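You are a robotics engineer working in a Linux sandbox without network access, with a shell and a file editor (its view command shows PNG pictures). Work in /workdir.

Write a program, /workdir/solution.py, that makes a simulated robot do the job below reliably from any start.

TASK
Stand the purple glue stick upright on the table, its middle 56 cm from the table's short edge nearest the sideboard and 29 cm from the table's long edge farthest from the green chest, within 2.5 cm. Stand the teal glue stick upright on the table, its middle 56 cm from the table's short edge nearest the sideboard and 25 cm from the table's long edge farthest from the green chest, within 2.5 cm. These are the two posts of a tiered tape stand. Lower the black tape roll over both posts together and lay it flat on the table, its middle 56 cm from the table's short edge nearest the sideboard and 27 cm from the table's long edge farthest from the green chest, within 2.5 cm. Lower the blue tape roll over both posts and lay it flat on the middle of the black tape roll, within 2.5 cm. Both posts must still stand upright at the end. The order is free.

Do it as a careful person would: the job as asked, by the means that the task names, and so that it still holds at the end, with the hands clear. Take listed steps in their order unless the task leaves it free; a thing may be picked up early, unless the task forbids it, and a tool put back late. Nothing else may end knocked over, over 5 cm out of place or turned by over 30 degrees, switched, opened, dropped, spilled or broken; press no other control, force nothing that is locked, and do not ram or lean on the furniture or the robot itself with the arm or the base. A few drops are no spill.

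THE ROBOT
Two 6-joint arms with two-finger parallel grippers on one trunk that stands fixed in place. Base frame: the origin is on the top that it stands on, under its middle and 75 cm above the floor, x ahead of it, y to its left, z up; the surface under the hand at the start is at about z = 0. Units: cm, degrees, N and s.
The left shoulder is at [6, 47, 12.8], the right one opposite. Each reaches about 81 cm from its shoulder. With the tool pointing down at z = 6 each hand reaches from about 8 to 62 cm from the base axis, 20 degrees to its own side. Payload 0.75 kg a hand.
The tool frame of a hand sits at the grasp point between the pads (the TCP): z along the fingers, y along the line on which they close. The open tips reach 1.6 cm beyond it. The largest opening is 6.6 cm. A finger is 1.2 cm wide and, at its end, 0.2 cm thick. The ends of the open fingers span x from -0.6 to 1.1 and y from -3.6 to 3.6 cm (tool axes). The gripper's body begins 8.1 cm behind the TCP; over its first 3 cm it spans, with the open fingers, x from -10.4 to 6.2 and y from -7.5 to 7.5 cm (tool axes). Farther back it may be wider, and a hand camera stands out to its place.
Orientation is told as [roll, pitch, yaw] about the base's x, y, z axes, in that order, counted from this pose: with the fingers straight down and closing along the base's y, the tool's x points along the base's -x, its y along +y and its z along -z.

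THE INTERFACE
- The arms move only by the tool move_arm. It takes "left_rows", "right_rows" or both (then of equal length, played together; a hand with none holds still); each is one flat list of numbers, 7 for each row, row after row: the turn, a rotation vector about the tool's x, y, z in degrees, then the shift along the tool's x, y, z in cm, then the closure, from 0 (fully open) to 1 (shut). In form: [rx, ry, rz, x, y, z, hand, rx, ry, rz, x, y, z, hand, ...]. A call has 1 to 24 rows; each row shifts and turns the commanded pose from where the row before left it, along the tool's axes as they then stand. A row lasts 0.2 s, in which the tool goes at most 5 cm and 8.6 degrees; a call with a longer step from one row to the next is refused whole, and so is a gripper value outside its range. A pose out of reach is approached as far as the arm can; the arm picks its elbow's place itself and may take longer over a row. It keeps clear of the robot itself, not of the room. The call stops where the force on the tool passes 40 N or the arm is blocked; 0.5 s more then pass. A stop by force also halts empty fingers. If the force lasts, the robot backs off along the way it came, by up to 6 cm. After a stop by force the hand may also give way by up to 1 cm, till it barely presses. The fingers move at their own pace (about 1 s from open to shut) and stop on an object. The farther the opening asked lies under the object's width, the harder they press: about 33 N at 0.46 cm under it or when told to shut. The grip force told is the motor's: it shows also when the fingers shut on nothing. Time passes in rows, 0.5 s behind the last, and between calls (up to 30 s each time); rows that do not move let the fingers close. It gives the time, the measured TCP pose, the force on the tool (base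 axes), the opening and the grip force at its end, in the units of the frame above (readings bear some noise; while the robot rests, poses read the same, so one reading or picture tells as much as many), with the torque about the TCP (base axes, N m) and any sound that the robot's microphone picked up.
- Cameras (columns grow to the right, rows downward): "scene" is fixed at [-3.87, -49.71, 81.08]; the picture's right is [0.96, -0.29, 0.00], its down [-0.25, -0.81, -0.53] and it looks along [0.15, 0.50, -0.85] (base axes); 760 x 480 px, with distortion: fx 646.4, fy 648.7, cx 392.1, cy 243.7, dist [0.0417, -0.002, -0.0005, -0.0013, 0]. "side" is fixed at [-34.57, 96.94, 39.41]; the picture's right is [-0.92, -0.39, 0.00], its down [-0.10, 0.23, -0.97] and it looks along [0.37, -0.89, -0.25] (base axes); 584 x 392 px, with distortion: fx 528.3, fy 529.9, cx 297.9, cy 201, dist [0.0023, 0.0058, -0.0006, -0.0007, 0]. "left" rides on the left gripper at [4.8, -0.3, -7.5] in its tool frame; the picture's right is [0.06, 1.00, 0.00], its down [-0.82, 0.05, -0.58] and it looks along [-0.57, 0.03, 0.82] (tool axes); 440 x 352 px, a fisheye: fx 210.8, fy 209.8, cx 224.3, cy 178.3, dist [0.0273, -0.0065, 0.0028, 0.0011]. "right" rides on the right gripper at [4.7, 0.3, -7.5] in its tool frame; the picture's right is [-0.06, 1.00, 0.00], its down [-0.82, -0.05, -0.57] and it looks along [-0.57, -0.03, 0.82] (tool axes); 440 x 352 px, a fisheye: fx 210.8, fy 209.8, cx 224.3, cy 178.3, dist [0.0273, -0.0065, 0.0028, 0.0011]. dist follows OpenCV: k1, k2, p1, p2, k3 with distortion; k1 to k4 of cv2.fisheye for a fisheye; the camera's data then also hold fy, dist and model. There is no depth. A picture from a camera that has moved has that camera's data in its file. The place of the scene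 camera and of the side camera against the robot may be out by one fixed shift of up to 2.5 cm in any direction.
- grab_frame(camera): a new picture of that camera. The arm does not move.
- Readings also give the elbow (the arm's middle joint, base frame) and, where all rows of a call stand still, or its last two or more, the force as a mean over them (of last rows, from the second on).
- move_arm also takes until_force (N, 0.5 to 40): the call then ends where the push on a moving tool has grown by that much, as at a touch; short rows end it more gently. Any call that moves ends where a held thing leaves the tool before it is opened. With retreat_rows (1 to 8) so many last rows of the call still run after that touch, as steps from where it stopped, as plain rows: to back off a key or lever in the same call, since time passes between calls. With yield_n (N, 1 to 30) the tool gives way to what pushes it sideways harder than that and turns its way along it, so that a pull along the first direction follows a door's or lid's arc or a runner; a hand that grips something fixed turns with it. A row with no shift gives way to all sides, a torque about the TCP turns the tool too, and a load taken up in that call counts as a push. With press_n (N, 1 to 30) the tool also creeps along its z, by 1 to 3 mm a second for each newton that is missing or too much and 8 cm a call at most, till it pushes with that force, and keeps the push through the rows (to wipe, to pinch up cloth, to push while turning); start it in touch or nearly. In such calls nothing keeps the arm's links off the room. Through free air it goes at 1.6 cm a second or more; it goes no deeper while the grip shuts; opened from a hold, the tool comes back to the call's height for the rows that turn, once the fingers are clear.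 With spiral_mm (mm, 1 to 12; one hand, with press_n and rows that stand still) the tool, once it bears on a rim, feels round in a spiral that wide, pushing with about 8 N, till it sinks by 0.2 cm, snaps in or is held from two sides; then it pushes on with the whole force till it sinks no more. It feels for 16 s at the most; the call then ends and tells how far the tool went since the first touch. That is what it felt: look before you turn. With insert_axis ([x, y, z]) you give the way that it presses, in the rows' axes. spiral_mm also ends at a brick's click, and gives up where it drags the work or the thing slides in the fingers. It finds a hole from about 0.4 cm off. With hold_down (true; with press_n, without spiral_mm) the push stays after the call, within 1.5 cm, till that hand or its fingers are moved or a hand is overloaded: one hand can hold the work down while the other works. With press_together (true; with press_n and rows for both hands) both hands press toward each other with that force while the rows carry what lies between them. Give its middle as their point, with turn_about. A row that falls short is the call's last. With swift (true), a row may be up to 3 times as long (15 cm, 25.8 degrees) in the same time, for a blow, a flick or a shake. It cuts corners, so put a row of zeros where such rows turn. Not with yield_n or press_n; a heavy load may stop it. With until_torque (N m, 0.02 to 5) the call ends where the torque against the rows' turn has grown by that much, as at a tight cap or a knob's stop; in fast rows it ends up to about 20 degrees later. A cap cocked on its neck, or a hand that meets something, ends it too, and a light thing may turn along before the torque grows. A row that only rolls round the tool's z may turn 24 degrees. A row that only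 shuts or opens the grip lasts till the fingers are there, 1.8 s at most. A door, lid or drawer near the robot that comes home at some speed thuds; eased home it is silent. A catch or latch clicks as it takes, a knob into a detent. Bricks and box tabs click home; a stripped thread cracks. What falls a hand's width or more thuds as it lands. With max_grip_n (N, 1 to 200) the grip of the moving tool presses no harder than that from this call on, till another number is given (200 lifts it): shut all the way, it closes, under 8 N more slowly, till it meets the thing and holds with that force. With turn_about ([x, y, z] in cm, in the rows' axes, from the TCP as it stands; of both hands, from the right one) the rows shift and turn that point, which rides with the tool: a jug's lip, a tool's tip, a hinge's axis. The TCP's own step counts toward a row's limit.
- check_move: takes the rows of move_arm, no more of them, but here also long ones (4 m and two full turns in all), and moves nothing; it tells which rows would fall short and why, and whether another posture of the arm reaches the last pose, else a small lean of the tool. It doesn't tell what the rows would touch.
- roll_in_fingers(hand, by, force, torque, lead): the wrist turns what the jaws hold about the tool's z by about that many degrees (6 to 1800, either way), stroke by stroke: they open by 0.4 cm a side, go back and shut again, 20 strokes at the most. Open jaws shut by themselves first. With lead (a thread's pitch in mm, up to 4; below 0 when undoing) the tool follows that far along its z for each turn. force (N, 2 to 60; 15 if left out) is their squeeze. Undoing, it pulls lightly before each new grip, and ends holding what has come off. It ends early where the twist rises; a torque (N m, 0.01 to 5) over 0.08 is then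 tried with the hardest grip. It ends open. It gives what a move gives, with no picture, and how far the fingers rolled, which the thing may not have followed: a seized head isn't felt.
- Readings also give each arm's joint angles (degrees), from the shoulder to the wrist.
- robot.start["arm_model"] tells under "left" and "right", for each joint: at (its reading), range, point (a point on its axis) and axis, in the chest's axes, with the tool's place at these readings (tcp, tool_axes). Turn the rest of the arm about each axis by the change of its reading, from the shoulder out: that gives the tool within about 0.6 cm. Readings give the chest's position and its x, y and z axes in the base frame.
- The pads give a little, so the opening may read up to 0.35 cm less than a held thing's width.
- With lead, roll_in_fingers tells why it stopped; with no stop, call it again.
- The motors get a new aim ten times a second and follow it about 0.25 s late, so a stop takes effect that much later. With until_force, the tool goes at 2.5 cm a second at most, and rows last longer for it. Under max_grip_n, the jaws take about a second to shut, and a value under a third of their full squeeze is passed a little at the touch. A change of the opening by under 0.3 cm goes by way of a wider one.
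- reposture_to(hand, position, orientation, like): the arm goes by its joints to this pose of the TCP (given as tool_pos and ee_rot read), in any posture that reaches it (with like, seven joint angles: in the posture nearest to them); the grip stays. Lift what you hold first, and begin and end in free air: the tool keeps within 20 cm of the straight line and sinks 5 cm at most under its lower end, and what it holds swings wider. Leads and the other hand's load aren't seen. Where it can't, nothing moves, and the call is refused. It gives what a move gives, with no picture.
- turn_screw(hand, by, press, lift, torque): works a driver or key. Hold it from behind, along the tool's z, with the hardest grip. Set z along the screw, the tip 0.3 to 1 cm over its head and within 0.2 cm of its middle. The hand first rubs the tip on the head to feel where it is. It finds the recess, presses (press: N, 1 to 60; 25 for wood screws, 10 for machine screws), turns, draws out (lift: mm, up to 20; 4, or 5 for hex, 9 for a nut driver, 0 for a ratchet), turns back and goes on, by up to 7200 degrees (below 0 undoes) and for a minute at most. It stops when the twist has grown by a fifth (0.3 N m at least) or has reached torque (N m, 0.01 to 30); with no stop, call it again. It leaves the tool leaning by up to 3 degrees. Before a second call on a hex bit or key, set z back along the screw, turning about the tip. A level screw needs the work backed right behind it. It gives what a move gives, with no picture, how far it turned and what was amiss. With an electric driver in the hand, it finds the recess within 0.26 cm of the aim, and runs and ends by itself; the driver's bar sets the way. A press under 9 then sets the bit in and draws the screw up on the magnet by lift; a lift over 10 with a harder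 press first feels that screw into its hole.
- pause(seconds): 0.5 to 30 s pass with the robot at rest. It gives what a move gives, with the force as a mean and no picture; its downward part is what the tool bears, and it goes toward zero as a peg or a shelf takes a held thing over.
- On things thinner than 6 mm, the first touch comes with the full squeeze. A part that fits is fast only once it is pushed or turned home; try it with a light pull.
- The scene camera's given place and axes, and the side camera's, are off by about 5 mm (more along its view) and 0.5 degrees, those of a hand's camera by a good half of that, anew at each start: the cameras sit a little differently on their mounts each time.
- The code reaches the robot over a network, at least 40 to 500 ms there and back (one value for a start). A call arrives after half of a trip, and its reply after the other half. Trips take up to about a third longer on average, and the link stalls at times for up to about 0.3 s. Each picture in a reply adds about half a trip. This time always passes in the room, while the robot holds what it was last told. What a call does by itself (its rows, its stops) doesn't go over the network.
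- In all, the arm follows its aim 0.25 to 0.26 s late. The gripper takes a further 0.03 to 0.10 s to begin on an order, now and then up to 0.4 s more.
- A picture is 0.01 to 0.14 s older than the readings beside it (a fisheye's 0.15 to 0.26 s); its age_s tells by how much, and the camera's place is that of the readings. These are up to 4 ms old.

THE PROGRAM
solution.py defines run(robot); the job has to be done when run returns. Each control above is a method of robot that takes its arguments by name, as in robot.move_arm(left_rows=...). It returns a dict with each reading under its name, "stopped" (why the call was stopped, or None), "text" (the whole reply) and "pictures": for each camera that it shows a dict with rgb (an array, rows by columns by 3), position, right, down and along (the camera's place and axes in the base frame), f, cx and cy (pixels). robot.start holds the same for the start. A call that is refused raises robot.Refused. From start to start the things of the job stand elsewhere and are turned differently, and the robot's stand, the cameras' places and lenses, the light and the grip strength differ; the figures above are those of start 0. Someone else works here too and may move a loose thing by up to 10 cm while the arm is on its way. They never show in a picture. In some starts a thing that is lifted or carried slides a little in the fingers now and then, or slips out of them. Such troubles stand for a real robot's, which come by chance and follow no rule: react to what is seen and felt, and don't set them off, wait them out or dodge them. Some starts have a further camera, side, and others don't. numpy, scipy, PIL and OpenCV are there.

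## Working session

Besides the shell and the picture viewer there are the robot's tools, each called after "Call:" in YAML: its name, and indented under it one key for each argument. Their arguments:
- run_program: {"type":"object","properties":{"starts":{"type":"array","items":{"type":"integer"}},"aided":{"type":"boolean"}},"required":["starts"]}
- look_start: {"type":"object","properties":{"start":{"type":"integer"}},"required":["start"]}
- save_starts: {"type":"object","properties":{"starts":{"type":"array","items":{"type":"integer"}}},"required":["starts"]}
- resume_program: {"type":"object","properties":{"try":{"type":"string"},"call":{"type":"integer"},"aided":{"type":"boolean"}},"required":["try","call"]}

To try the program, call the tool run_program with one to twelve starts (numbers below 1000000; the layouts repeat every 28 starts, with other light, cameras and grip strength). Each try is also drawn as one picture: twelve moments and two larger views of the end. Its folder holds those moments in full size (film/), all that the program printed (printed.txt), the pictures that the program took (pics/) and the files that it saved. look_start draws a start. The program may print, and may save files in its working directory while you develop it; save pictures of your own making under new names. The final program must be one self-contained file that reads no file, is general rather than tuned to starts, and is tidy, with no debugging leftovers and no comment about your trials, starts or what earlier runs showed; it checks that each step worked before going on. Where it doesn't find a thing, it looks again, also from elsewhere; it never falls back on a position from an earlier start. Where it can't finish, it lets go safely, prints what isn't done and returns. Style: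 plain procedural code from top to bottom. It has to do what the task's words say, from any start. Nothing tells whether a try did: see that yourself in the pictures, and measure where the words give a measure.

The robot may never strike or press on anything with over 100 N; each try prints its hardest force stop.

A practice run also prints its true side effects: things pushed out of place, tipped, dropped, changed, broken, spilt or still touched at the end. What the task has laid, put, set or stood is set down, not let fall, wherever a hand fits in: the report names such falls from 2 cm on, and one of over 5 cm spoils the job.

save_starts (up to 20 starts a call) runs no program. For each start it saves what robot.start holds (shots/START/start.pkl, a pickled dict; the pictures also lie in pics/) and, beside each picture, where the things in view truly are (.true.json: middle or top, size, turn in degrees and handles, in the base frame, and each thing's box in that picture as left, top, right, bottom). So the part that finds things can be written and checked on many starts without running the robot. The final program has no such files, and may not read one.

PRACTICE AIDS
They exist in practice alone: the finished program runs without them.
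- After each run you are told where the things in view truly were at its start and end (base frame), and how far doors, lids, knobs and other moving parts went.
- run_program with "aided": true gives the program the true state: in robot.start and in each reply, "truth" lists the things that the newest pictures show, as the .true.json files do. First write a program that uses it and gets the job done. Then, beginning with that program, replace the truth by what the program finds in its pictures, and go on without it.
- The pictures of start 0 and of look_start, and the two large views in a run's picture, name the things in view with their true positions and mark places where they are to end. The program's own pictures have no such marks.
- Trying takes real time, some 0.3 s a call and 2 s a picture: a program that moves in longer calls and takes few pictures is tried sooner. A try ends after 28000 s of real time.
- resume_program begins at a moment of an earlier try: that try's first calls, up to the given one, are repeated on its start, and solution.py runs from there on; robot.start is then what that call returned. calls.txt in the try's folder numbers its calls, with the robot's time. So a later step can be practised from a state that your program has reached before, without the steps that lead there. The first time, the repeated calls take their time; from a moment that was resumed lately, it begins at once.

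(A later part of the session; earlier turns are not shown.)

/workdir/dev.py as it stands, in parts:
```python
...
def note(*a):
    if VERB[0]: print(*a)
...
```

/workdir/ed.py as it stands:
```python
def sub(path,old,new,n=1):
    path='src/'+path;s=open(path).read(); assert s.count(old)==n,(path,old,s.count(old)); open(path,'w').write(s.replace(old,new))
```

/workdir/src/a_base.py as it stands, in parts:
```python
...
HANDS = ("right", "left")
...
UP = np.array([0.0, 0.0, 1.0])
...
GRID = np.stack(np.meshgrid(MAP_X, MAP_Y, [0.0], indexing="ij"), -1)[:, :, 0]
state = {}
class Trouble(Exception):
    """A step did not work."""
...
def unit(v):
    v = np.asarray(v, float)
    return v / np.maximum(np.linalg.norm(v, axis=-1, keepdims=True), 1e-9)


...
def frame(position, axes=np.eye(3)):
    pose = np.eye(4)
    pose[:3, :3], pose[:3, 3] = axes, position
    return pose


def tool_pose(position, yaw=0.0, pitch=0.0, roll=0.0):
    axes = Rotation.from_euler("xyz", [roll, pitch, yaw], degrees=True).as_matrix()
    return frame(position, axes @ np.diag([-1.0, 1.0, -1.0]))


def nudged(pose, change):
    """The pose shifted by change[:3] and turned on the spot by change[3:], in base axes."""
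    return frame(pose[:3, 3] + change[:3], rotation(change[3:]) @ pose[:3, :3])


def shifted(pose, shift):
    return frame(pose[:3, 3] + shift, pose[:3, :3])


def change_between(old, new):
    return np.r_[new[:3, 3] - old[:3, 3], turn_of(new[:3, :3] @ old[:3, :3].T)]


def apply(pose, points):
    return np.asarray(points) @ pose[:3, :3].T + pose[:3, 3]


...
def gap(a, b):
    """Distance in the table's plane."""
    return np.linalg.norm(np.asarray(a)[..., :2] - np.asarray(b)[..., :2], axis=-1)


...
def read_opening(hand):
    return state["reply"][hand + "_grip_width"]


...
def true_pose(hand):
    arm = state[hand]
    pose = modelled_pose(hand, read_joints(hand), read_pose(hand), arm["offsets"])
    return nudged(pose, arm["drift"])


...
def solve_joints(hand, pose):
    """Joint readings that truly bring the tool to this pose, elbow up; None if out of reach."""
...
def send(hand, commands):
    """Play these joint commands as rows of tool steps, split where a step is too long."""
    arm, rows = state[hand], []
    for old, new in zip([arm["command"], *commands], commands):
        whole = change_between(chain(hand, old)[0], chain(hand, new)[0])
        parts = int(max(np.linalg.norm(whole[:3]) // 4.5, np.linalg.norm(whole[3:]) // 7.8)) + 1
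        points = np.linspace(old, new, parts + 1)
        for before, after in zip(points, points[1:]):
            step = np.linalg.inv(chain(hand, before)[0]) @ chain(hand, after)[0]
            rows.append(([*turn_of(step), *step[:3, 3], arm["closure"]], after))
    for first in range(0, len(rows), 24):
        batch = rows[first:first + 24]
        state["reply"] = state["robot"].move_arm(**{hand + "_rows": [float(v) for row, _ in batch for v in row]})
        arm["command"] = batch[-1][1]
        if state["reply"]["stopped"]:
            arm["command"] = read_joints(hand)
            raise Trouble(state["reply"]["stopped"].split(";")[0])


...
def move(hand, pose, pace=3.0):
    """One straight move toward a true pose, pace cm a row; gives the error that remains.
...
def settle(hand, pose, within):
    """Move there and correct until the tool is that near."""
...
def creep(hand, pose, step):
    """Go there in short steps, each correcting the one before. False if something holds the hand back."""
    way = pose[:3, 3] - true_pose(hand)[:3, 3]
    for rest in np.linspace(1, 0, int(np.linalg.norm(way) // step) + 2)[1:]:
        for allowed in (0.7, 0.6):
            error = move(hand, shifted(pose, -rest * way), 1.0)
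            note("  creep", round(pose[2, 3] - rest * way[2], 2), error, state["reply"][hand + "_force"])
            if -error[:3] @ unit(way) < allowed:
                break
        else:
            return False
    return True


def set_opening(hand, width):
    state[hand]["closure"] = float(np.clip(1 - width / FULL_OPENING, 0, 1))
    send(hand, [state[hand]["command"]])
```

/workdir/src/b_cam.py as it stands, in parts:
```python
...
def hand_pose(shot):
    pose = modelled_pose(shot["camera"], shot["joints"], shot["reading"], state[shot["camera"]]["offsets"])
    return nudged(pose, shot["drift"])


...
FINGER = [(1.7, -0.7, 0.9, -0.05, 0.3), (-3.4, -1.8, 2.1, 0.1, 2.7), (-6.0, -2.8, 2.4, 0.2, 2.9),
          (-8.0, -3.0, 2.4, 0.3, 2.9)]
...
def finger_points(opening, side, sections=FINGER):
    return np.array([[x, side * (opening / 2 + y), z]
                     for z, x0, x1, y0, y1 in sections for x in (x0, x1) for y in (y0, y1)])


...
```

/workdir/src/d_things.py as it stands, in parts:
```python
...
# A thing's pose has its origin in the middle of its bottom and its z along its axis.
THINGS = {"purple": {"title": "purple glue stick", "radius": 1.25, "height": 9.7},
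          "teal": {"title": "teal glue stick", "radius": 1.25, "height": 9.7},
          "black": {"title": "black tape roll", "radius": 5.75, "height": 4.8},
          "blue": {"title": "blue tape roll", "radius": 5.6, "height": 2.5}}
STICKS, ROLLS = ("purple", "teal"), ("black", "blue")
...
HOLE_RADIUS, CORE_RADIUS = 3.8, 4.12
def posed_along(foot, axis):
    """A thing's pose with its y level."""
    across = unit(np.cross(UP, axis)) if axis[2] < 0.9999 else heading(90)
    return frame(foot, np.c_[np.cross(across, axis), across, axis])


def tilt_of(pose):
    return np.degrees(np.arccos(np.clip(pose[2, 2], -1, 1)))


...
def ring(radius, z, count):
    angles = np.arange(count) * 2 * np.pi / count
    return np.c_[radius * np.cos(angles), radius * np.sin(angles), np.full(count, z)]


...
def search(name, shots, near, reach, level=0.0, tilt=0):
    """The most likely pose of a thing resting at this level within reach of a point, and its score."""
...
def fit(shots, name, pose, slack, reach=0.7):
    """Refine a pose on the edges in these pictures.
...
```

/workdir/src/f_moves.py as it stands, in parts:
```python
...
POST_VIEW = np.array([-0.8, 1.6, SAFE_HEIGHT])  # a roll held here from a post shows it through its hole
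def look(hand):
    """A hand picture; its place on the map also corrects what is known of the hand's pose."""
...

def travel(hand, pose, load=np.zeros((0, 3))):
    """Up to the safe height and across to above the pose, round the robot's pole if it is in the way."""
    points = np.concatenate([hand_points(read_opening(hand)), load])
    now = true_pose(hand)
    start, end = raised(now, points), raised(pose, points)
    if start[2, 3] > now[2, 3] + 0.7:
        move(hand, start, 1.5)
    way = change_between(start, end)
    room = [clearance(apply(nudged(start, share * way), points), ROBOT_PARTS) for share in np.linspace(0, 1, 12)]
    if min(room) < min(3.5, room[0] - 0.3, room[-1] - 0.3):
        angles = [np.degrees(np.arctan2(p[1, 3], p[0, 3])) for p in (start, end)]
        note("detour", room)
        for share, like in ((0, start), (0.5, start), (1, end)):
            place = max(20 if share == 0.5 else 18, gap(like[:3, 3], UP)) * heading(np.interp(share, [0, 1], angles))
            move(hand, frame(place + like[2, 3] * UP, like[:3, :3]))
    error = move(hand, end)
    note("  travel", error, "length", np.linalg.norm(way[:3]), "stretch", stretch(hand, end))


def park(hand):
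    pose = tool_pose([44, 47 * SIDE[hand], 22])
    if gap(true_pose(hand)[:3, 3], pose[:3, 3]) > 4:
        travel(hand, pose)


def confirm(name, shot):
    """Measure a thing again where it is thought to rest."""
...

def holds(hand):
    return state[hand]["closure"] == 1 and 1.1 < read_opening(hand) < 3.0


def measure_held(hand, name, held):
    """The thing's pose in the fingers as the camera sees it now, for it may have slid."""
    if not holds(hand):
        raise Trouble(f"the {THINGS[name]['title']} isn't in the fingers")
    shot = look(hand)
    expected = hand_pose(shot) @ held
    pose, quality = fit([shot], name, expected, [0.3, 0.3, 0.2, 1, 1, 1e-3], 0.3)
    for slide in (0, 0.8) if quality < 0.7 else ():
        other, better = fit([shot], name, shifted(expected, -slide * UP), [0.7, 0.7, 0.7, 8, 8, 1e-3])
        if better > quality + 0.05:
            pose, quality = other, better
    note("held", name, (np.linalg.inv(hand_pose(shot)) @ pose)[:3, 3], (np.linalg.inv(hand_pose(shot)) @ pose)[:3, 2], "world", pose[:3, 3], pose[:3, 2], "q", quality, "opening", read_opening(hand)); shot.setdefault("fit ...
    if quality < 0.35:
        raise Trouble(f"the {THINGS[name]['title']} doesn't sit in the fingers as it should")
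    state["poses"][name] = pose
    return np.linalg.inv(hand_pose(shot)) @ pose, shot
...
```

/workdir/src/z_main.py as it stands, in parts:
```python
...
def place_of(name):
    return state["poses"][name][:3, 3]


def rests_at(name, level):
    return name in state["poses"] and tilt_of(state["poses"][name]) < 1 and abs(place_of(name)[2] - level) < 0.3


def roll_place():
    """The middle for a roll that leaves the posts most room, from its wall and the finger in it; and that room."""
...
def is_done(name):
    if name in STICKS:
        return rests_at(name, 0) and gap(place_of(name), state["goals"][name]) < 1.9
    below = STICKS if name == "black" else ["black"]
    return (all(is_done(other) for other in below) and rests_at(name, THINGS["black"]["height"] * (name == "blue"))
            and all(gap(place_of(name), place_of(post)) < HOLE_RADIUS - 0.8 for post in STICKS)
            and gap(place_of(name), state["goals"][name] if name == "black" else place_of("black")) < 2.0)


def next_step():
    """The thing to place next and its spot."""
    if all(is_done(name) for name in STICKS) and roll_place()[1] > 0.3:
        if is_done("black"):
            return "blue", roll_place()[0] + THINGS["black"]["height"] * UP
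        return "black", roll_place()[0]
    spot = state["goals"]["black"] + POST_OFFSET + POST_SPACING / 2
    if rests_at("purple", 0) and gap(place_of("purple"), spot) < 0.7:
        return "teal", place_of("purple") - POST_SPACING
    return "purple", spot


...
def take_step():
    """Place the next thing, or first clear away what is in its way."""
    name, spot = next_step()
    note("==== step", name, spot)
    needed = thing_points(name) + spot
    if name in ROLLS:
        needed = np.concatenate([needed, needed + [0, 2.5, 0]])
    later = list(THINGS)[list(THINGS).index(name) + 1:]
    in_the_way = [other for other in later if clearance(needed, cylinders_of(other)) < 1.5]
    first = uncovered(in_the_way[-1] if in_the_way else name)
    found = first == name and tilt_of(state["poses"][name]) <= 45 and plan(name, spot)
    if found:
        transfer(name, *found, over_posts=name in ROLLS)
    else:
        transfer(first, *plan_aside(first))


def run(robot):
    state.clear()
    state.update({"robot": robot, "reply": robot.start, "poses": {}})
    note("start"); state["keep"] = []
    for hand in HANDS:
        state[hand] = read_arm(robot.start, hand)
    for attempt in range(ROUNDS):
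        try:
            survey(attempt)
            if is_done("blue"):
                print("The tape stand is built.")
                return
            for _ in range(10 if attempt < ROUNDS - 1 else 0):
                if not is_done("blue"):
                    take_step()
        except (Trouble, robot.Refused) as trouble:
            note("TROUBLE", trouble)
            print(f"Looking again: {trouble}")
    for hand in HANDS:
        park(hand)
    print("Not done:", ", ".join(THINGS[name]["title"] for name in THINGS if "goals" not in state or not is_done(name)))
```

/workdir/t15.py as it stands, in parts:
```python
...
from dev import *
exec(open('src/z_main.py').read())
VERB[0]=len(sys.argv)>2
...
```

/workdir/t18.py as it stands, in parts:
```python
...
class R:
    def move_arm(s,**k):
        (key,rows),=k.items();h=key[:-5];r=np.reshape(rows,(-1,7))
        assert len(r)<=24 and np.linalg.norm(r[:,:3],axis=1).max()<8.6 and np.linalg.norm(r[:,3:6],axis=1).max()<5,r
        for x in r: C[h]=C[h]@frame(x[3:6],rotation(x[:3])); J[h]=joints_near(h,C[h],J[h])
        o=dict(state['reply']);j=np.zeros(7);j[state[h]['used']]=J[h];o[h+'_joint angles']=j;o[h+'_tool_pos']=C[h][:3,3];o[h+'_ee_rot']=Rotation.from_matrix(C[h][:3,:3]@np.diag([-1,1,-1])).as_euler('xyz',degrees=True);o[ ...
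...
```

```bash
cd /workdir
for d in runs/00[8-9]_* runs/01[01]_*; do echo -n "$d: "; grep -h "held purple\|held teal" $d/notes.txt | python3 -c "
import sys,re
out=[]
for l in sys.stdin:
    m=re.search(r't=([\d.]+)\] held (\w+) \[([^\]]*)\]',l)
    if m: out.append(f'{m.group(2)[:1]}{float(m.group(3).split()[2]):.1f}')
print(' '.join(out[:28]))"; done; grep -h -B4 "left the tool;" runs/0*/notes.txt | cut -c1-130 | grep -v "look\|truth" | head -60
```

```text
runs/008_start0: p7.7 p7.6 p7.5 p7.6 t7.6 t7.8 t8.0 t8.7
runs/008_start14: p7.7 p7.8 p7.8 p7.8 t7.7 t7.7 t7.7 t7.8
runs/008_start3: p7.5 p7.5 p7.5 p7.5 t7.5 t7.5 t7.5 t7.5
runs/008_start9: p7.6 p7.5 p7.5 p7.5 t7.5 t7.4 t7.3 t7.4
runs/009_start2: p7.4 p7.3 p7.5 p7.4 t7.7 t7.6 t7.6 t7.6
runs/009_start4: p7.4 p7.4 p7.4 p7.4 t7.4 t7.4 t7.4 t7.4
runs/009_start5: 
runs/009_start6: p7.6 p7.6 p7.6 p7.6 t7.8 t7.8 t7.8 t7.9
runs/009_start7: p7.9 p7.8 p7.8 p8.0 t7.8 t7.8 t7.7 t7.7
runs/009_start8: p7.6 p7.6 p7.6 p7.8 t7.3 t7.2 t7.3 t7.2
runs/010_start22: p7.9 p7.9 p7.9 p8.0 t7.7 t7.8 t7.8 t7.8
runs/010_start27: p7.7 p7.6 p7.6 p7.9 t7.5 t7.5 t7.6 t7.5 t7.8 t7.8 t7.8 t7.9
runs/010_start5: p7.8 p7.8 p7.8 p7.8 t7.6 t7.6 t7.5 t7.5
runs/010_start8: p7.9 p7.8 p7.8 p7.8 t8.1 t8.1 t8.1 t8.0
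runs/011_start10: p8.1 t7.9 p4.3 p4.3 p4.2 p4.2 p7.9 p7.9 p7.9 p8.0 t2.8 t3.1 t3.1 t3.1 t7.9 t8.0 t8.0 t8.1
runs/011_start11: p7.7 t7.9 p2.7 p2.6 p2.6 p2.5 p2.8 p2.8 p2.7 p2.7 p2.8 p2.7 p2.6 p2.6 p2.6 p2.6 p2.5 p2.6 p2.6 p2.6 p2.5 p2.6 p2.7 p2.7 p2.6 p2.6 p2.7 p3.0
runs/011_start12: p7.8 t7.9 p5.8 p5.9 p5.9 p5.9 p7.8 p7.8 p7.8 p7.9
[184 t=233.4] held blue [ 0.24 -4.34  1.99] axis [ 0.    0.01 -1.  ] world [ 2.09 18.17 -0.05] [-0.01  0.01  1.  ] 0.97 opening 1.
[186 t=235.2] held blue [ 0.14 -4.35  4.13] axis [ 0.    0.03 -1.  ] world [ 2.29 18.74  0.02] [-0.01  0.    1.  ] 0.96 opening 0.
[187 t=235.2] STOPPED stopped in row 1 (left hand): the held thing left the tool; the commanded pose is now the measured one | tim
--
    go(hand, shifted(now, (height - now[2, 3]) * UP), 2.0)
    ~~^^^^^^^^^^^^^^^^^^^^^^^^^^^^^^^^^^^^^^^^^^^^^^^^^^^^
  File "solution.py", line 199, in go
    raise Trouble(f"the {hand} arm was stopped: {state['reply']['stopped']}")
<run_path>.Trouble: the left arm was stopped: stopped in row 1 (left hand): the held thing left the tool; the commanded pose is no
--
[120 t=166.9] confirm black [ 12.21 -27.46   0.  ] moved 0.03 q 0.88
[122 t=168.4] held black [ 0.22 -4.76  4.22] [-0.  0. -1.] world [ 12.17 -27.49  -0.01] [0. 0. 1.] q 0.83 opening 1.93
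[123 t=170.1]   creep 6.46 [-0.02  0.12 -0.17 -0.18 -0.02  0.11] [-0.4, 2.5, -9.7]
[124 t=170.1] STOPPED stopped in row 3 (right hand): the held thing left the tool; the commanded pose is now the measured one | ti
--
[484 t=662.8] held blue [ 0.02 -4.68  1.91] [-0.  0. -1.] world [ 18.13 -23.55   0.2 ] [-0.  0.  1.] q 0.92 opening 1.64
[485 t=664.4]   creep 4.34 [-0.12 -0.08 -0.2  -0.11  0.07  0.06] [0.6, 2.2, -11.1]
[486 t=665.6]   creep 6.57 [-0.06  0.11  0.01 -0.02  0.14  0.02] [-2.0, 1.1, -9.8]
[487 t=665.6] STOPPED stopped in row 1 (right hand): the held thing left the tool; the commanded pose is now the measured one | ti
--
[605 t=849.2] held black [ 0.28 -4.63  4.  ] [-0.01 -0.   -1.  ] world [32.73 -1.91  0.06] [ 0. -0.  1.] q 0.84 opening 1.7
[606 t=850.8]   creep 6.32 [-0.08  0.22 -1.16  1.11  0.49  0.06] [-0.4, 1.0, -11.3]
[607 t=851.9]   creep 6.32 [ 0.07 -0.02  0.2  -0.09 -0.23  0.1 ] [5.0, -6.2, -4.1]
[608 t=851.9] STOPPED stopped in row 3 (left hand): the held thing left the tool; the commanded pose is now the measured one | tim
--
[213 t=305.2] held blue [ 0.07 -4.53  1.97] [ 0.    0.01 -1.  ] world [ 9.5  19.07  0.07] [0.01 0.   1.  ] q 0.88 opening 1.53
[214 t=306.8]   creep 4.44 [ 0.    0.02  0.06 -0.14 -0.01  0.1 ] [0.6, -1.5, -9.6]
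[215 t=306.8] STOPPED stopped in row 3 (left hand): the held thing left the tool; the commanded pose is now the measured one | tim
--
[252 t=325.6]   creep 9.87 [-0.06 -0.02  0.    0.18 -0.06 -0.05] [0.1, 1.1, 4.1]
[253 t=326.3]   creep 8.87 [-0.02  0.01  0.    0.18 -0.08 -0.09] [-0.6, 0.1, 3.1]
[254 t=327.5]   creep 7.88 [ 0.04  0.05 -0.06 -0.02 -0.11  0.25] [1.5, 1.2, 4.2]
[255 t=328.2]   creep 6.88 [ 0.04 -0.01  0.1  -0.13 -0.24  0.11] [0.2, 0.8, 6.6]
[256 t=328.2] STOPPED stopped in row 2 (right hand): the held thing left the tool; the commanded pose is now the measured one | ti
--
[217 t=314.3] held blue [ 0.4  -4.63  2.02] [-0.01 -0.   -1.  ] world [14.66 28.18  0.13] [ 0.01 -0.    1.  ] q 0.87 opening 1.65
[218 t=315.8]   creep 4.51 [ 0.01 -0.03 -0.07  0.18 -0.2   0.22] [2.4, -0.9, -11.5]
[219 t=317.1]   creep 6.9 [-0.02 -0.03  0.05 -0.03 -0.13 -0.11] [2.1, -2.1, -9.7]
[220 t=317.1] STOPPED stopped in row 1 (left hand): the held thing left the tool; the commanded pose is now the measured one | tim
--
[266 t=392.9]   creep 4.5 [ 0.02 -0.01 -0.02 -0.18 -0.09  0.13] [0.2, -2.1, -10.8]
[267 t=394.1]   creep 6.89 [-0.03  0.06  0.01 -0.12 -0.08  0.28] [2.9, -1.6, -11.0]
[268 t=395.4]   creep 9.27 [-0.05 -0.05  0.04  0.02 -0.09 -0.07] [2.5, -1.4, -10.5]
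[269 t=396.6]   creep 11.65 [-0.01  0.06  0.03  0.04  0.25 -0.31] [0.9, -2.6, -8.4]
[270 t=396.6] STOPPED stopped in row 2 (left hand): the held thing left the tool; the commanded pose is now the measured one | tim
--
[848 t=1240.1]   creep 16.55 [ 0.12 -0.22 -0.04  0.08 -0.1   0.18] [5.0, 22.2, 1.4]
[849 t=1241.0]   creep 15.84 [ 0.09 -0.15 -0.1   0.26 -0.08 -0.15] [0.4, 5.9, 3.7]
[850 t=1241.9]   creep 15.12 [ 0.03 -0.13  0.36  0.15  0.11 -0.26] [0.0, -1.2, 1.9]
[851 t=1242.9]   creep 14.41 [-0.03 -0.1   0.1   0.15  0.11 -0.1 ] [1.5, 4.5, 6.1]
[852 t=1242.9] STOPPED stopped in row 1 (right hand): the held thing left the tool; the commanded pose is now the measured one | t
```

```bash
cd /workdir && rm -rf tmp/src_v2 && cp -r src tmp/src_v2 && cat ed.py && cat > src/e_plan.py <<'E'
# ---------------------------------------------------------------- where the hand fits

# The robot's pole and arm bases as upright cylinders: x, y, radius, height.
ROBOT_PARTS = np.array([(0, 0, 5, 11), (0, 0, 2, 100), (6, 47, 11, 3), (6, -47, 11, 3), (6, 47, 7, 20), (6, -47, 7, 20)])
CLUTTER_HEIGHT = 8.5
SAFE_HEIGHT = 12.0  # what is carried this high clears everything on the table
TIP = 1.6  # how far the fingers reach beyond the TCP
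# The gripper's body, its camera and the wrist, in the tool's frame.
BODY = np.array([[x, y, z] for x in np.linspace(-10.4, 6.2, 11) for y in np.linspace(-7.5, 7.5, 10) for z in (-8.1, -11.1)]
                + [[x, y, -7] for x in (4, 5.5) for y in (-1.5, 0, 1.5)]
                + [[x, y, z] for x in (-4, 0, 4) for y in (-4, 0, 4) for z in (-14, -17, -20, -23)])


def approach_opening(name):
    return 4.5 if name in STICKS else 3.4


def hand_points(opening):
    sections = [[np.interp(-z, [-row[0] for row in FINGER], column) for column in zip(*FINGER)]
                for z in np.linspace(TIP, -8, 9)]
    return np.concatenate([BODY, finger_points(opening, -1, sections), finger_points(opening, 1, sections)])


def thing_points(name):
    return np.concatenate([ring(THINGS[name]["radius"], z, 16) for z in np.linspace(0, THINGS[name]["height"], 4)])


def cylinders_of(name):
    pose, radius = state["poses"][name], THINGS[name]["radius"]
    axis = apply(pose, np.outer(np.linspace(0, THINGS[name]["height"], 6), UP))
    return np.c_[axis[:, :2], np.full(6, radius), axis[:, 2] + radius * np.sin(np.radians(tilt_of(pose)))]


def cylinders_but(name):
    return np.concatenate([cylinders_of(other) for other in THINGS if other != name])


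def clearance(points, cylinders):
    distances = np.maximum(gap(points[:, None], cylinders) - cylinders[:, 2], points[:, 2:] - cylinders[:, 3])
    return distances.min(initial=99.0)


def crowding(pose, name):
    """A cost for the hand coming near anything but this thing: 0 with room to spare, infinite where it would hit."""
    points, body = apply(pose, hand_points(approach_opening(name))), apply(pose, BODY)
    clutter = state["clutter"][gap(state["clutter"], points.mean(0)) < 22]
    clutter = np.c_[clutter[:, :2], np.tile([1.0, CLUTTER_HEIGHT], (len(clutter), 1))]
    to_robot, others = clearance(points, ROBOT_PARTS), cylinders_but(name)
    if to_robot < 1 or body[:, 2].min() < 1.5 or min(clearance(body, others), clearance(body, clutter)) < 0.3:
        return np.inf
    return (3 * max(0, 3.5 - to_robot) ** 2
            + 2 * max(0, 2 - clearance(points, others)) ** 2
            + 1 * max(0, 1 - clearance(points, clutter)) ** 2)


def stretch(hand, pose):
    """A cost that is 0 well within the arm's reach and about 4 at its limit."""
    distance = np.linalg.norm(pose[:3, 3] - 20 * pose[:3, 2] - state[hand]["points"][1])
    return (max(0.0, distance - 50) / 5) ** 2


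def failures(hand, grip):
    """How often nearly this grip has gone wrong."""
    return sum(hand == other and (np.abs(change_between(grip, tried)) < [1, 1, 1, 7, 7, 7]).all()
               for other, tried in state["failed grips"])


def aligned(pose, own_axis, direction):
    """The pose after the least turn that brings an axis, given in its own frame, to this direction."""
    axis = pose[:3, :3] @ own_axis
    angle = np.degrees(np.arccos(np.clip(axis @ direction, -1, 1)))
    return nudged(pose, np.r_[0, 0, 0, angle * unit(np.cross(axis, direction))])


def raised(pose, points):
    """The pose lifted until these points of the tool's frame are at the safe height."""
    return shifted(pose, max(0, SAFE_HEIGHT - apply(pose, points)[:, 2].min()) * UP)


def lies(name):
    return name in STICKS and tilt_of(state["poses"][name]) > 45


def grips(name):
    """Tool poses that hold the thing: a roll by its wall on the tool's +y side, a stick by its cap."""
    pose = state["poses"][name]
    if lies(name):
        for lean in np.radians([-30, -15, 0, 15, 25, 35, 45]):
            fingers = -np.cos(lean) * UP - np.sin(lean) * unit(pose[:3, 2] * [1, 1, 0])
            for closing in np.outer([1, -1], unit(np.cross(UP, pose[:3, 2]))):
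                yield frame(apply(pose, 7 * UP), np.c_[np.cross(closing, fingers), closing, fingers]) @ frame([-0.2, 0, -1.0])
        return
    wall = (THINGS[name]["radius"] + HOLE_RADIUS) / 2 if name in ROLLS else 0
    for yaw in range(-180, 180, 15):
        tool = aligned(tool_pose(apply(pose, THINGS[name]["height"] * UP), yaw), -UP, pose[:3, 2])
        yield tool @ frame([-0.2, wall, THINGS[name]["grip depth"] - TIP])


def placing_pose(held, target, like):
    """The tool's pose, turned about as like is, that gives the held thing the target's place and axis."""
    tool = aligned(like, held[:3, 2], target[:3, 2])
    return shifted(tool, target[:3, 3] - (tool @ held)[:3, 3])


def plan(name, target, turns=None):
    """For taking a thing to a target: the hand, the thing's pose in it and the hand's pose at the end; or None.

    turns are those of the hand about the vertical that may be used; None sets it down closing along y.
    """
    options = []
    for grip in grips(name):
        held = np.linalg.inv(grip) @ state["poses"][name]
        cost = crowding(grip, name) + np.linalg.norm(change_between(tool_pose(UP), grip)[3:]) / 90
        if cost + crowding(grip @ frame(-8 * UP), name) == np.inf:
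            continue
        if turns is None:
            ends = [(cost, placing_pose(held, target, tool_pose(UP)))]
        else:
            ends = [placing_pose(held, target, nudged(grip, np.r_[np.zeros(5), turn])) for turn in turns]
            ends = [(cost + crowding(end, name) + abs(turn) / 90, end) for turn, end in zip(turns, ends)]
        options += [(cost + stretch(hand, grip) + stretch(hand, end) + failures(hand, grip), hand, grip, held, end)
                    for cost, end in ends if cost < np.inf for hand in HANDS]
    for cost, hand, grip, held, end in sorted(options, key=lambda option: option[0]):
        load = np.concatenate([hand_points(approach_opening(name)), apply(held, thing_points(name))])
        poses = (grip, grip @ frame(-8 * UP), raised(grip, load), end, raised(end, load))
        if (all(stretch(hand, pose) < 3.6 and clearance(apply(pose, BODY), ROBOT_PARTS) > 1 for pose in poses)
                and all(solve_joints(hand, pose) is not None for pose in poses)):
            note("plan", name, hand, "cost", cost, "grip", grip[:3, 3], change_between(tool_pose(UP), grip)[3:], "end", end[:3, 3], change_between(tool_pose(UP), end)[3:], "axis", target[:3, 2])
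            return hand, held, end
    return None


def free_spots(name, radius):
    """Spots of bare cloth with this much room, off the stand's place but within easy reach of it; the best first."""
    goal, others, spots = state["goals"]["black"], np.concatenate([ROBOT_PARTS, cylinders_but(name)]), []
    for spot in GRID[::14, ::14].reshape(-1, 3):
        if 6 < spot[0] < 40 and 10 + radius < gap(spot, goal) < 36:
            room = min(gap(spot, state["clutter"]).min(), clearance(spot[None], others)) - radius
            reach = min(stretch(hand, tool_pose(spot + 13 * UP)) + stretch(hand, tool_pose(goal + 13 * UP)) for hand in HANDS)
            if room > 1:
                spots.append((max(0, 6 - room) + reach + gap(spot, state["poses"][name][:3, 3]) / 10, *spot))
    return [np.array(spot) for _, *spot in sorted(spots)[:40:3]]


def plan_aside(name):
    """A plan that stands the thing on a free spot. A lying stick may first have to be laid elsewhere, cap to an arm."""
    radius, height, axis = THINGS[name]["radius"], THINGS[name]["height"], state["poses"][name][:3, 2]
    choices = [(frame(spot), range(-180, 180, 30) if lies(name) else (0, -45, 45)) for spot in free_spots(name, radius)]
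    for spot in free_spots(name, height / 2) if lies(name) else []:
        for shoulder in sorted((state[hand]["points"][0] for hand in HANDS), key=lambda point: gap(point, spot)):
            way = unit((shoulder - spot) * [1, 1, 0])
            turn = np.degrees(np.arctan2(np.cross(axis, way)[2], axis @ way))
            choices.append((posed_along(spot + radius * UP - height / 2 * way, way), [turn]))
    for target, turns in choices:
        found = plan(name, target, turns)
        if found:
            return found
    raise Trouble(f"no hand can move the {THINGS[name]['title']}")
E
python3 - <<'E'
from ed import sub
sub('d_things.py','''THINGS = {"purple": {"title": "purple glue stick", "radius": 1.25, "height": 9.7},
          "teal": {"title": "teal glue stick", "radius": 1.25, "height": 9.7},
          "black": {"title": "black tape roll", "radius": 5.75, "height": 4.8},
          "blue": {"title": "blue tape roll", "radius": 5.6, "height": 2.5}}''','''THINGS = {"purple": {"title": "purple glue stick", "radius": 1.25, "height": 9.7, "grip depth": 3.4},
          "teal": {"title": "teal glue stick", "radius": 1.25, "height": 9.7, "grip depth": 3.4},
          "black": {"title": "black tape roll", "radius": 5.75, "height": 4.8, "grip depth": 2.9},
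          "blue": {"title": "blue tape roll", "radius": 5.6, "height": 2.5, "grip depth": 2.0}}''')
E
```

```text
def sub(path,old,new,n=1):
    path='src/'+path;s=open(path).read(); assert s.count(old)==n,(path,old,s.count(old)); open(path,'w').write(s.replace(old,new))
```

```bash
cd /workdir && cat runs/009*/notes.txt runs/01[01]*/notes.txt | python3 -c "
import sys,re,numpy as np
rows=[];prev=None
L=sys.stdin.read().split('\n')
for i,l in enumerate(L):
    m=re.search(r'creep (\S+) \[([^\]]*)\] \[([^\]]*)\]',l)
    if m:
        z=float(m.group(1));e=[float(x) for x in m.group(2).split()];f=[float(x) for x in m.group(3).split(',')]
        nxt=re.search(r'creep (\S+) \[([^\]]*)\] \[([^\]]*)\]',L[i+1])
        last=nxt is not None and float(nxt.group(1))>z+1 and f[2]>0
        rows.append((z,e[2],*f,last))
R=np.array(rows)
for n,s in (('free',R[:,5]==0),('touch',R[:,5]==1)):
    print(n,s.sum(),np.percentile(R[s,4],[0,1,10,50,90,99,100]).round(1))
print(R[(R[:,5]==0)&(R[:,4]>13)].round(1)[:40])
print(np.sort(R[R[:,5]==1][:,4]).round(0))
"
```

```text
free 1785 [-14.3 -12.3  -9.9   4.3   6.7  13.4  30.9]
touch 67 [ 5.2  5.5  8.8 13.4 20.3 27.3 28.3]
[[  2.1  -0.3  -0.7   3.1  28.    0. ]
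 [  2.1  -0.3  -0.6   4.1  25.4   0. ]
 [  2.1  -0.5   0.2  -0.4  17.    0. ]
 [  8.   -0.1   2.5  10.6  13.1   0. ]
 [  2.1  -0.4  -4.3   5.7  26.9   0. ]
 [  7.5   0.3  -2.9  -3.1  14.1   0. ]
 [  7.3   0.2  -1.9  -3.   13.3   0. ]
 [  7.4   0.2  -5.6  -8.9  16.8   0. ]
 [  7.3   0.5  -4.   -2.1  21.1   0. ]
 [  6.9   1.   -4.6 -12.   30.4   0. ]
 [  7.5   0.1   0.   -3.9  14.3   0. ]
 [  6.3   1.4   2.2  12.4  29.6   0. ]
 [  6.3   1.3   2.4  13.2  30.9   0. ]
 [  6.3   1.3   3.2  12.5  30.4   0. ]
 [  6.4   1.4   1.2   5.7  27.8   0. ]
 [  6.3   1.3   1.8   8.6  27.1   0. ]
 [  6.3   1.3   1.8   8.2  29.3   0. ]
 [  6.3   1.3   3.8  15.4  14.2   0. ]
 [  6.3   1.3   2.3  12.4  29.5   0. ]
 [  6.3   1.4   2.5  14.2  17.2   0. ]]
[ 5.  6.  6.  6.  6.  9.  9.  9.  9.  9.  9.  9. 10. 10. 10. 11. 11. 11.
 11. 11. 11. 11. 12. 12. 12. 12. 12. 12. 13. 13. 13. 13. 13. 13. 14. 14.
 15. 15. 15. 15. 15. 16. 16. 16. 16. 16. 16. 16. 16. 16. 16. 17. 18. 18.
 18. 19. 19. 20. 20. 20. 21. 25. 26. 26. 26. 27. 28.]
```

```bash
cd /workdir && python3 - <<'E'
import re,glob
for f in sorted(glob.glob('runs/009*/notes.txt')+glob.glob('runs/01[01]*/notes.txt')):
    L=open(f).read().split('\n')
    for i,l in enumerate(L):
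        m=re.search(r'creep 2.1 \[([^\]]*)\] \[([^\]]*)\]',l)
        if m:
            e=[float(x) for x in m.group(1).split()];fz=float(m.group(2).split(',')[2])
            looks=[x for x in L[i-6:i+8] if ' look ' in x]
            h=[x for x in L[i:i+9] if 'held blue' in x]
            d=[re.search(r'(\w+) (\d+) drift \[([^\]]*)\]',x) for x in looks]
            print(f[5:17],'err',e[2],'fz',fz,[(x.group(1)[0],x.group(2),x.group(3).split()[2]) for x in d], re.sub(r'.*held blue \[([^\]]*)\].*world \[([^\]]*)\].*',r'held \1 | world \2',h[0]) if h else '')
E
```

```text
009_start2/n err -0.3 fz 28.0 [('l', '0', '0.19'), ('l', '0', '0.19'), ('l', '0', '0.19')] held  0.29 -4.51  1.57 | world  7.79 15.24  0.25
009_start4/n err -0.34 fz 25.4 [('l', '20', '0.07'), ('l', '0', '0.07'), ('l', '11', '-0.03')] held -0.07 -4.57  1.84 | world  6.26 16.86  0.01
009_start6/n err -0.12 fz 5.5 [('l', '18', '-0.05'), ('l', '0', '-0.05'), ('l', '0', '-0.05')] held  0.31 -4.62  1.84 | world  5.44 12.82  0.08
009_start7/n err -0.52 fz 17.0 [('l', '21', '0.03'), ('l', '0', '0.03'), ('l', '0', '0.03')] held  0.11 -4.58  2.14 | world  4.9  16.39 -0.05
009_start8/n err -0.36 fz 26.9 [('l', '22', '0.'), ('l', '10', '-0.03'), ('l', '0', '-0.03')] held  0.43 -4.61  2.11 | world 14.84 28.1   0.16
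010_start22/ err -0.02 fz 6.9 [('l', '29', '0.06'), ('l', '13', '0.07'), ('l', '0', '0.07')] held  0.07 -4.53  1.97 | world  9.5  19.07  0.07
010_start22/ err 0.04 fz 6.7 [('l', '28', '0.07'), ('l', '14', '0.08'), ('l', '13', '0.06')] held  0.24 -4.61  1.94 | world  9.56 19.25  0.01
010_start27/ err 0.02 fz 6.5 [('l', '22', '-0.08'), ('l', '0', '-0.08'), ('l', '0', '-0.08')] held  0.18 -4.52  1.79 | world  5.15 18.61  0.17
010_start5/n err 0.01 fz 5.4 [('l', '19', '0.03'), ('l', '0', '0.03'), ('l', '0', '0.03')] held  0.37 -4.59  1.74 | world 8.12 9.95 0.23
010_start8/n err 0.07 fz 7.2 [('l', '26', '-0.01'), ('l', '0', '-0.01'), ('l', '0', '-0.01')] held  0.4  -4.63  2.02 | world 14.66 28.18  0.13
010_start8/n err 0.06 fz 6.7 [('l', '26', '-0.01'), ('l', '0', '-0.01'), ('l', '0', '-0.01')] held  0.41 -4.6   1.99 | world 14.9  28.56  0.13
010_start8/n err -0.04 fz 6.5 [('l', '23', '-0.'), ('l', '0', '-0.'), ('l', '0', '-0.')] held  0.26 -4.59  1.87 | world 16.56 31.39  0.14
011_start10/ err 0.15 fz 6.3 [('l', '15', '-0.01'), ('l', '0', '-0.01'), ('l', '0', '-0.01')] held  0.16 -4.64  2.13 | world  6.71 13.2   0.05
011_start11/ err 0.06 fz 7.7 [('l', '17', '0.02'), ('l', '0', '0.02'), ('l', '0', '0.02')] held  0.25 -4.58  1.9  | world  2.99 21.41  0.08
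```

```bash
cd /workdir && python3 - <<'E'
from ed import sub
sub('a_base.py','''            if -error[:3] @ unit(way) < allowed:
                break
        else:
            return False
''','''            if -error[:3] @ unit(way) < allowed:
                break
            if allowed < 0.7 or state["reply"][hand + "_force"][2] > 20:
                return False
''')
sub('a_base.py','''        state["reply"] = state["robot"].move_arm(**{hand + "_rows": [float(v) for row, _ in batch for v in row]})
''','''        try:
            state["reply"] = state["robot"].move_arm(**{hand + "_rows": [float(v) for row, _ in batch for v in row]})
        except state["robot"].Refused as refusal:
            raise Trouble(f"a move was refused: {refusal}")
''')
s=open('src/f_moves.py').read()
s=s[:s.index('def holds(hand):')]
s=s.replace('''    error = move(hand, end)
    note("  travel", error,''','''    move(hand, end)
    note("  travel", change_between(end, true_pose(hand)),''')
s=s.replace('''def travel(hand, pose, load=np.zeros((0, 3))):
    """Up to the safe height and across to above the pose, round the robot's pole if it is in the way."""
    points = np.concatenate([hand_points(read_opening(hand)), load])
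''','''def holds(hand):
    return state[hand]["closure"] == 1 and 1.1 < read_opening(hand) < 3.0


def loaded_points(hand):
    """Points of the hand and of what it holds, in the tool's frame."""
    points = hand_points(read_opening(hand))
    return np.concatenate([points, apply(state[hand]["held"], thing_points(state[hand]["load"]))]) if holds(hand) else points


def withdraw(hand):
    """Straight up to the safe height."""
    creep(hand, raised(true_pose(hand), loaded_points(hand)), 2.5)


def travel(hand, pose):
    """Up to the safe height and across to above the pose, round the robot's pole if it is in the way."""
    points = loaded_points(hand)
''')
s+='''def check_held(hand):
    """Measure the load's pose in the fingers anew, for it may have slid. Gives the picture."""
    name = state[hand]["load"]
    if not holds(hand):
        raise Trouble(f"the {THINGS[name]['title']} isn't in the fingers")
    shot = look(hand)
    expected = hand_pose(shot) @ state[hand]["held"]
    pose, quality = fit([shot], name, expected, [0.3, 0.3, 0.2, 1, 1, 1e-3], 0.3)
    for slide in (0, 0.8, 1.6) if quality < 0.75 else ():
        other, better = fit([shot], name, shifted(expected, -slide * UP), [0.7, 0.7, 0.7, 8, 8, 1e-3])
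        if better > quality + 0.05:
            pose, quality = other, better
    note("held", name, (np.linalg.inv(hand_pose(shot)) @ pose)[:3, 3], (np.linalg.inv(hand_pose(shot)) @ pose)[:3, 2], "world", pose[:3, 3], pose[:3, 2], "q", quality, "opening", read_opening(hand)); shot.setdefault("fits", []).append((name, pose))
    if quality < 0.35:
        raise Trouble(f"the {THINGS[name]['title']} doesn't sit in the fingers as it should")
    state["poses"][name], state[hand]["held"] = pose, np.linalg.inv(hand_pose(shot)) @ pose
    return shot


def check_depth(hand):
    """A load that has slid to the very tips is not carried on."""
    thing = THINGS[state[hand]["load"]]
    if thing["height"] + TIP - np.linalg.inv(state[hand]["held"])[2, 3] < 1.1:
        raise Trouble(f"the {thing['title']} has slid in the fingers")


def pick(hand, name, held):
    """Close the fingers on a thing so that it has this pose in them, watching it all the way."""
    def grip(back):
        return state["poses"][name] @ np.linalg.inv(held) @ frame(-back * UP)

    set_opening(hand, approach_opening(name))
    travel(hand, grip(8))
    move(hand, grip(8))
    for back in (3.5, 0):
        confirm(name, look(hand))
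        if not creep(hand, grip(back), 1.5):
            raise Trouble(f"the fingers met something on the way to the {THINGS[name]['title']}")
    confirm(name, look(hand))
    if np.linalg.norm(change_between(true_pose(hand), grip(0))[:3]) > 0.35:
        settle(hand, grip(0), 0.3)
    state[hand].update(load=name, held=np.linalg.inv(true_pose(hand)) @ state["poses"][name])
    set_opening(hand, 0)
    check_held(hand)


def lay(hand, target, like, over_posts):
    """Carry the load to its target and lower it until it rests there."""
    def above(height):
        return shifted(placing_pose(state[hand]["held"], target, like), height * UP)

    name, level = state[hand]["load"], target[2, 3]
    withdraw(hand)
    check_held(hand)
    check_depth(hand)
    if over_posts:
        for post in STICKS:
            travel(hand, placing_pose(state[hand]["held"], frame(place_of(post) + POST_VIEW), like))
            confirm(post, check_held(hand))
        check_depth(hand)
        target = frame(roll_place()[0] + level * UP)
    else:
        travel(hand, above(SAFE_HEIGHT - level))
        check_held(hand)
    settle(hand, above(SAFE_HEIGHT - 0.5 - level), 0.35)
    for height, step in [(8.5 - level, 0.8)] * over_posts + [(1.2, 1.5)]:
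        if not creep(hand, above(height), step):
            raise Trouble(f"the {THINGS[name]['title']} met something on the way down")
        check_held(hand)
    creep(hand, above(-0.35), 0.8)
    state["poses"][name] = frame([*(true_pose(hand) @ state[hand]["held"])[:2, 3], level], target[:3, :3])


def put_back(hand, origin):
    """Return the load to where it was taken from, or else lower it where the hand is until it rests."""
    back = placing_pose(state[hand]["held"], origin, origin @ np.linalg.inv(state[hand]["held"]))
    state["poses"][state[hand]["load"]] = origin
    try:
        if gap(true_pose(hand)[:3, 3], back[:3, 3]) > 1.5:
            withdraw(hand)
            travel(hand, back)
        creep(hand, shifted(back, -0.3 * UP), 1.0)
    except Trouble:
        if holds(hand):
            creep(hand, shifted(true_pose(hand), -apply(true_pose(hand), loaded_points(hand))[:, 2].min() * UP), 1.0)


def transfer(name, hand, held, end, over_posts=False):
    """Take a thing to where the plan has it. If that fails while it is held, it is put back."""
    origin = state["poses"][name]
    for other in HANDS:
        if other != hand:
            park(other)
    try:
        pick(hand, name, held)
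        state["not set down"].add(name)
        lay(hand, end @ held, end, over_posts)
        state["not set down"].remove(name)
    except Trouble:
        state["failed grips"].append((hand, origin @ np.linalg.inv(held)))
        if holds(hand):
            put_back(hand, origin)
        raise
    finally:
        if holds(hand):
            # A roll leaves the inner finger little room beside the posts.
            set_opening(hand, approach_opening(name) if name in STICKS else read_opening(hand) + 0.9)
        withdraw(hand)
    confirm(name, look(hand))
'''
open('src/f_moves.py','w').write(s)
sub('z_main.py','''    if name in STICKS:
        return rests_at(name, 0) and''','''    if name in state["not set down"]:
        return False
    if name in STICKS:
        return rests_at(name, 0) and''')
sub('z_main.py','''    if rests_at("purple", 0) and gap(place_of("purple"), spot) < 0.7:''','''    if is_done("purple") and gap(place_of("purple"), spot) < 0.7:''')
sub('z_main.py','''first == name and tilt_of(state["poses"][name]) <= 45 and plan(name, spot)''','''first == name and not lies(name) and plan(name, frame(spot))''')
sub('z_main.py','''"poses": {}})''','''"poses": {}, "not set down": set(), "failed grips": []})''')
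sub('z_main.py','''except (Trouble, robot.Refused) as trouble:''','''except Trouble as trouble:''')
E
cat dev.py | head -60; cat t15.py
```

```text
import glob,pickle,numpy as np,cv2,json,time
np.set_printoptions(precision=2,suppress=True,linewidth=200)
from mont import mont
VERB=[True]
def note(*a):
    if VERB[0]: print(*a)
exec(''.join(open(p).read() for p in sorted(glob.glob('src/[a-y]_*.py'))))
def init(start):
    state.clear();state.update(reply=start); state["scene error"]=np.zeros(6)
    for h in HANDS: state[h]=read_arm(start,h)
    forget_calibration()
def draw(shot,name,pose,im=None,z=2):
    if im is None: im=cv2.resize(shot['rgb'][...,::-1].copy(),None,fx=z,fy=z,interpolation=cv2.INTER_CUBIC)
    for pts,n,c in contours(shot,name,pose):
        for u,v in project(shot,apply(pose,pts)): cv2.circle(im,(int(round((u+.5)*z-.5)),int(round((v+.5)*z-.5))),1,(0,255,255),-1) if u>-100 else 0
    return im
def named(things):
    T={}
    st=[t for t in things if t['name']=='glue stick']
    for t in things:
        if t['name']=='duct tape':T['black']=t
        if t['name']=='masking tape':T['blue']=t
        if t['name']=='work table':T['table']=t
    T['sticks']=st
    return T
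def loadrun(d):
    L=pickle.load(open(f'runs/{d}/log.pkl','rb'));init(L['start'])
    if L.get('cal'): state.update(L['cal'])
    return L
def overlay(shot,z=1):
    im=cv2.resize(shot['rgb'][...,::-1].copy(),None,fx=z,fy=z,interpolation=cv2.INTER_CUBIC)
    for n,P in shot.get('fits',[]):
        for pts,_,c in contours(shot,n,P):
            for u,v in project(shot,apply(P,pts)):
                u,v=int(round((u+.5)*z-.5)),int(round((v+.5)*z-.5))
                if 0<=u<im.shape[1] and 0<=v<im.shape[0]: im[v:v+1+(z>1),u:u+1+(z>1)]=(0,255,255)
    return im
# replay the surveys of aided runs
import sys
from dev import *
exec(open('src/z_main.py').read())
VERB[0]=len(sys.argv)>2
L=loadrun(sys.argv[1]);K=L['keep']
for k,s in enumerate(K):
    if s['camera']!='scene': continue
    S=K[k:k+11]; S[0]['pose']=camera_pose(S[0]); T=named(s['truth'])
    state['poses']={}; out=[]; t0=time.time()
    for rep in range(2):
      for name in ("blue", "black", *STICKS):
        if name == "black" and rests_at("blue", 4.8):
            state["poses"][name] = frame(place_of("blue") * [1, 1, 0]); continue
        p=find(name,S)
        if p is None: out.append(name+' MISSING'); continue
        state['poses'][name]=p; mid=apply(p,THINGS[name]['height']/2*UP)
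        e=min((np.array(t['centre'])-mid for t in (T['sticks'] if name in STICKS else [T[name]])),key=np.linalg.norm)
        out.append(f"{name[:3]} {-e} t{tilt_of(p):.0f}")
      out.append('\n     ')
    print(k,*out,'done',is_done('blue'),round(time.time()-t0))
    for x in S: x.pop('colours',None)
```

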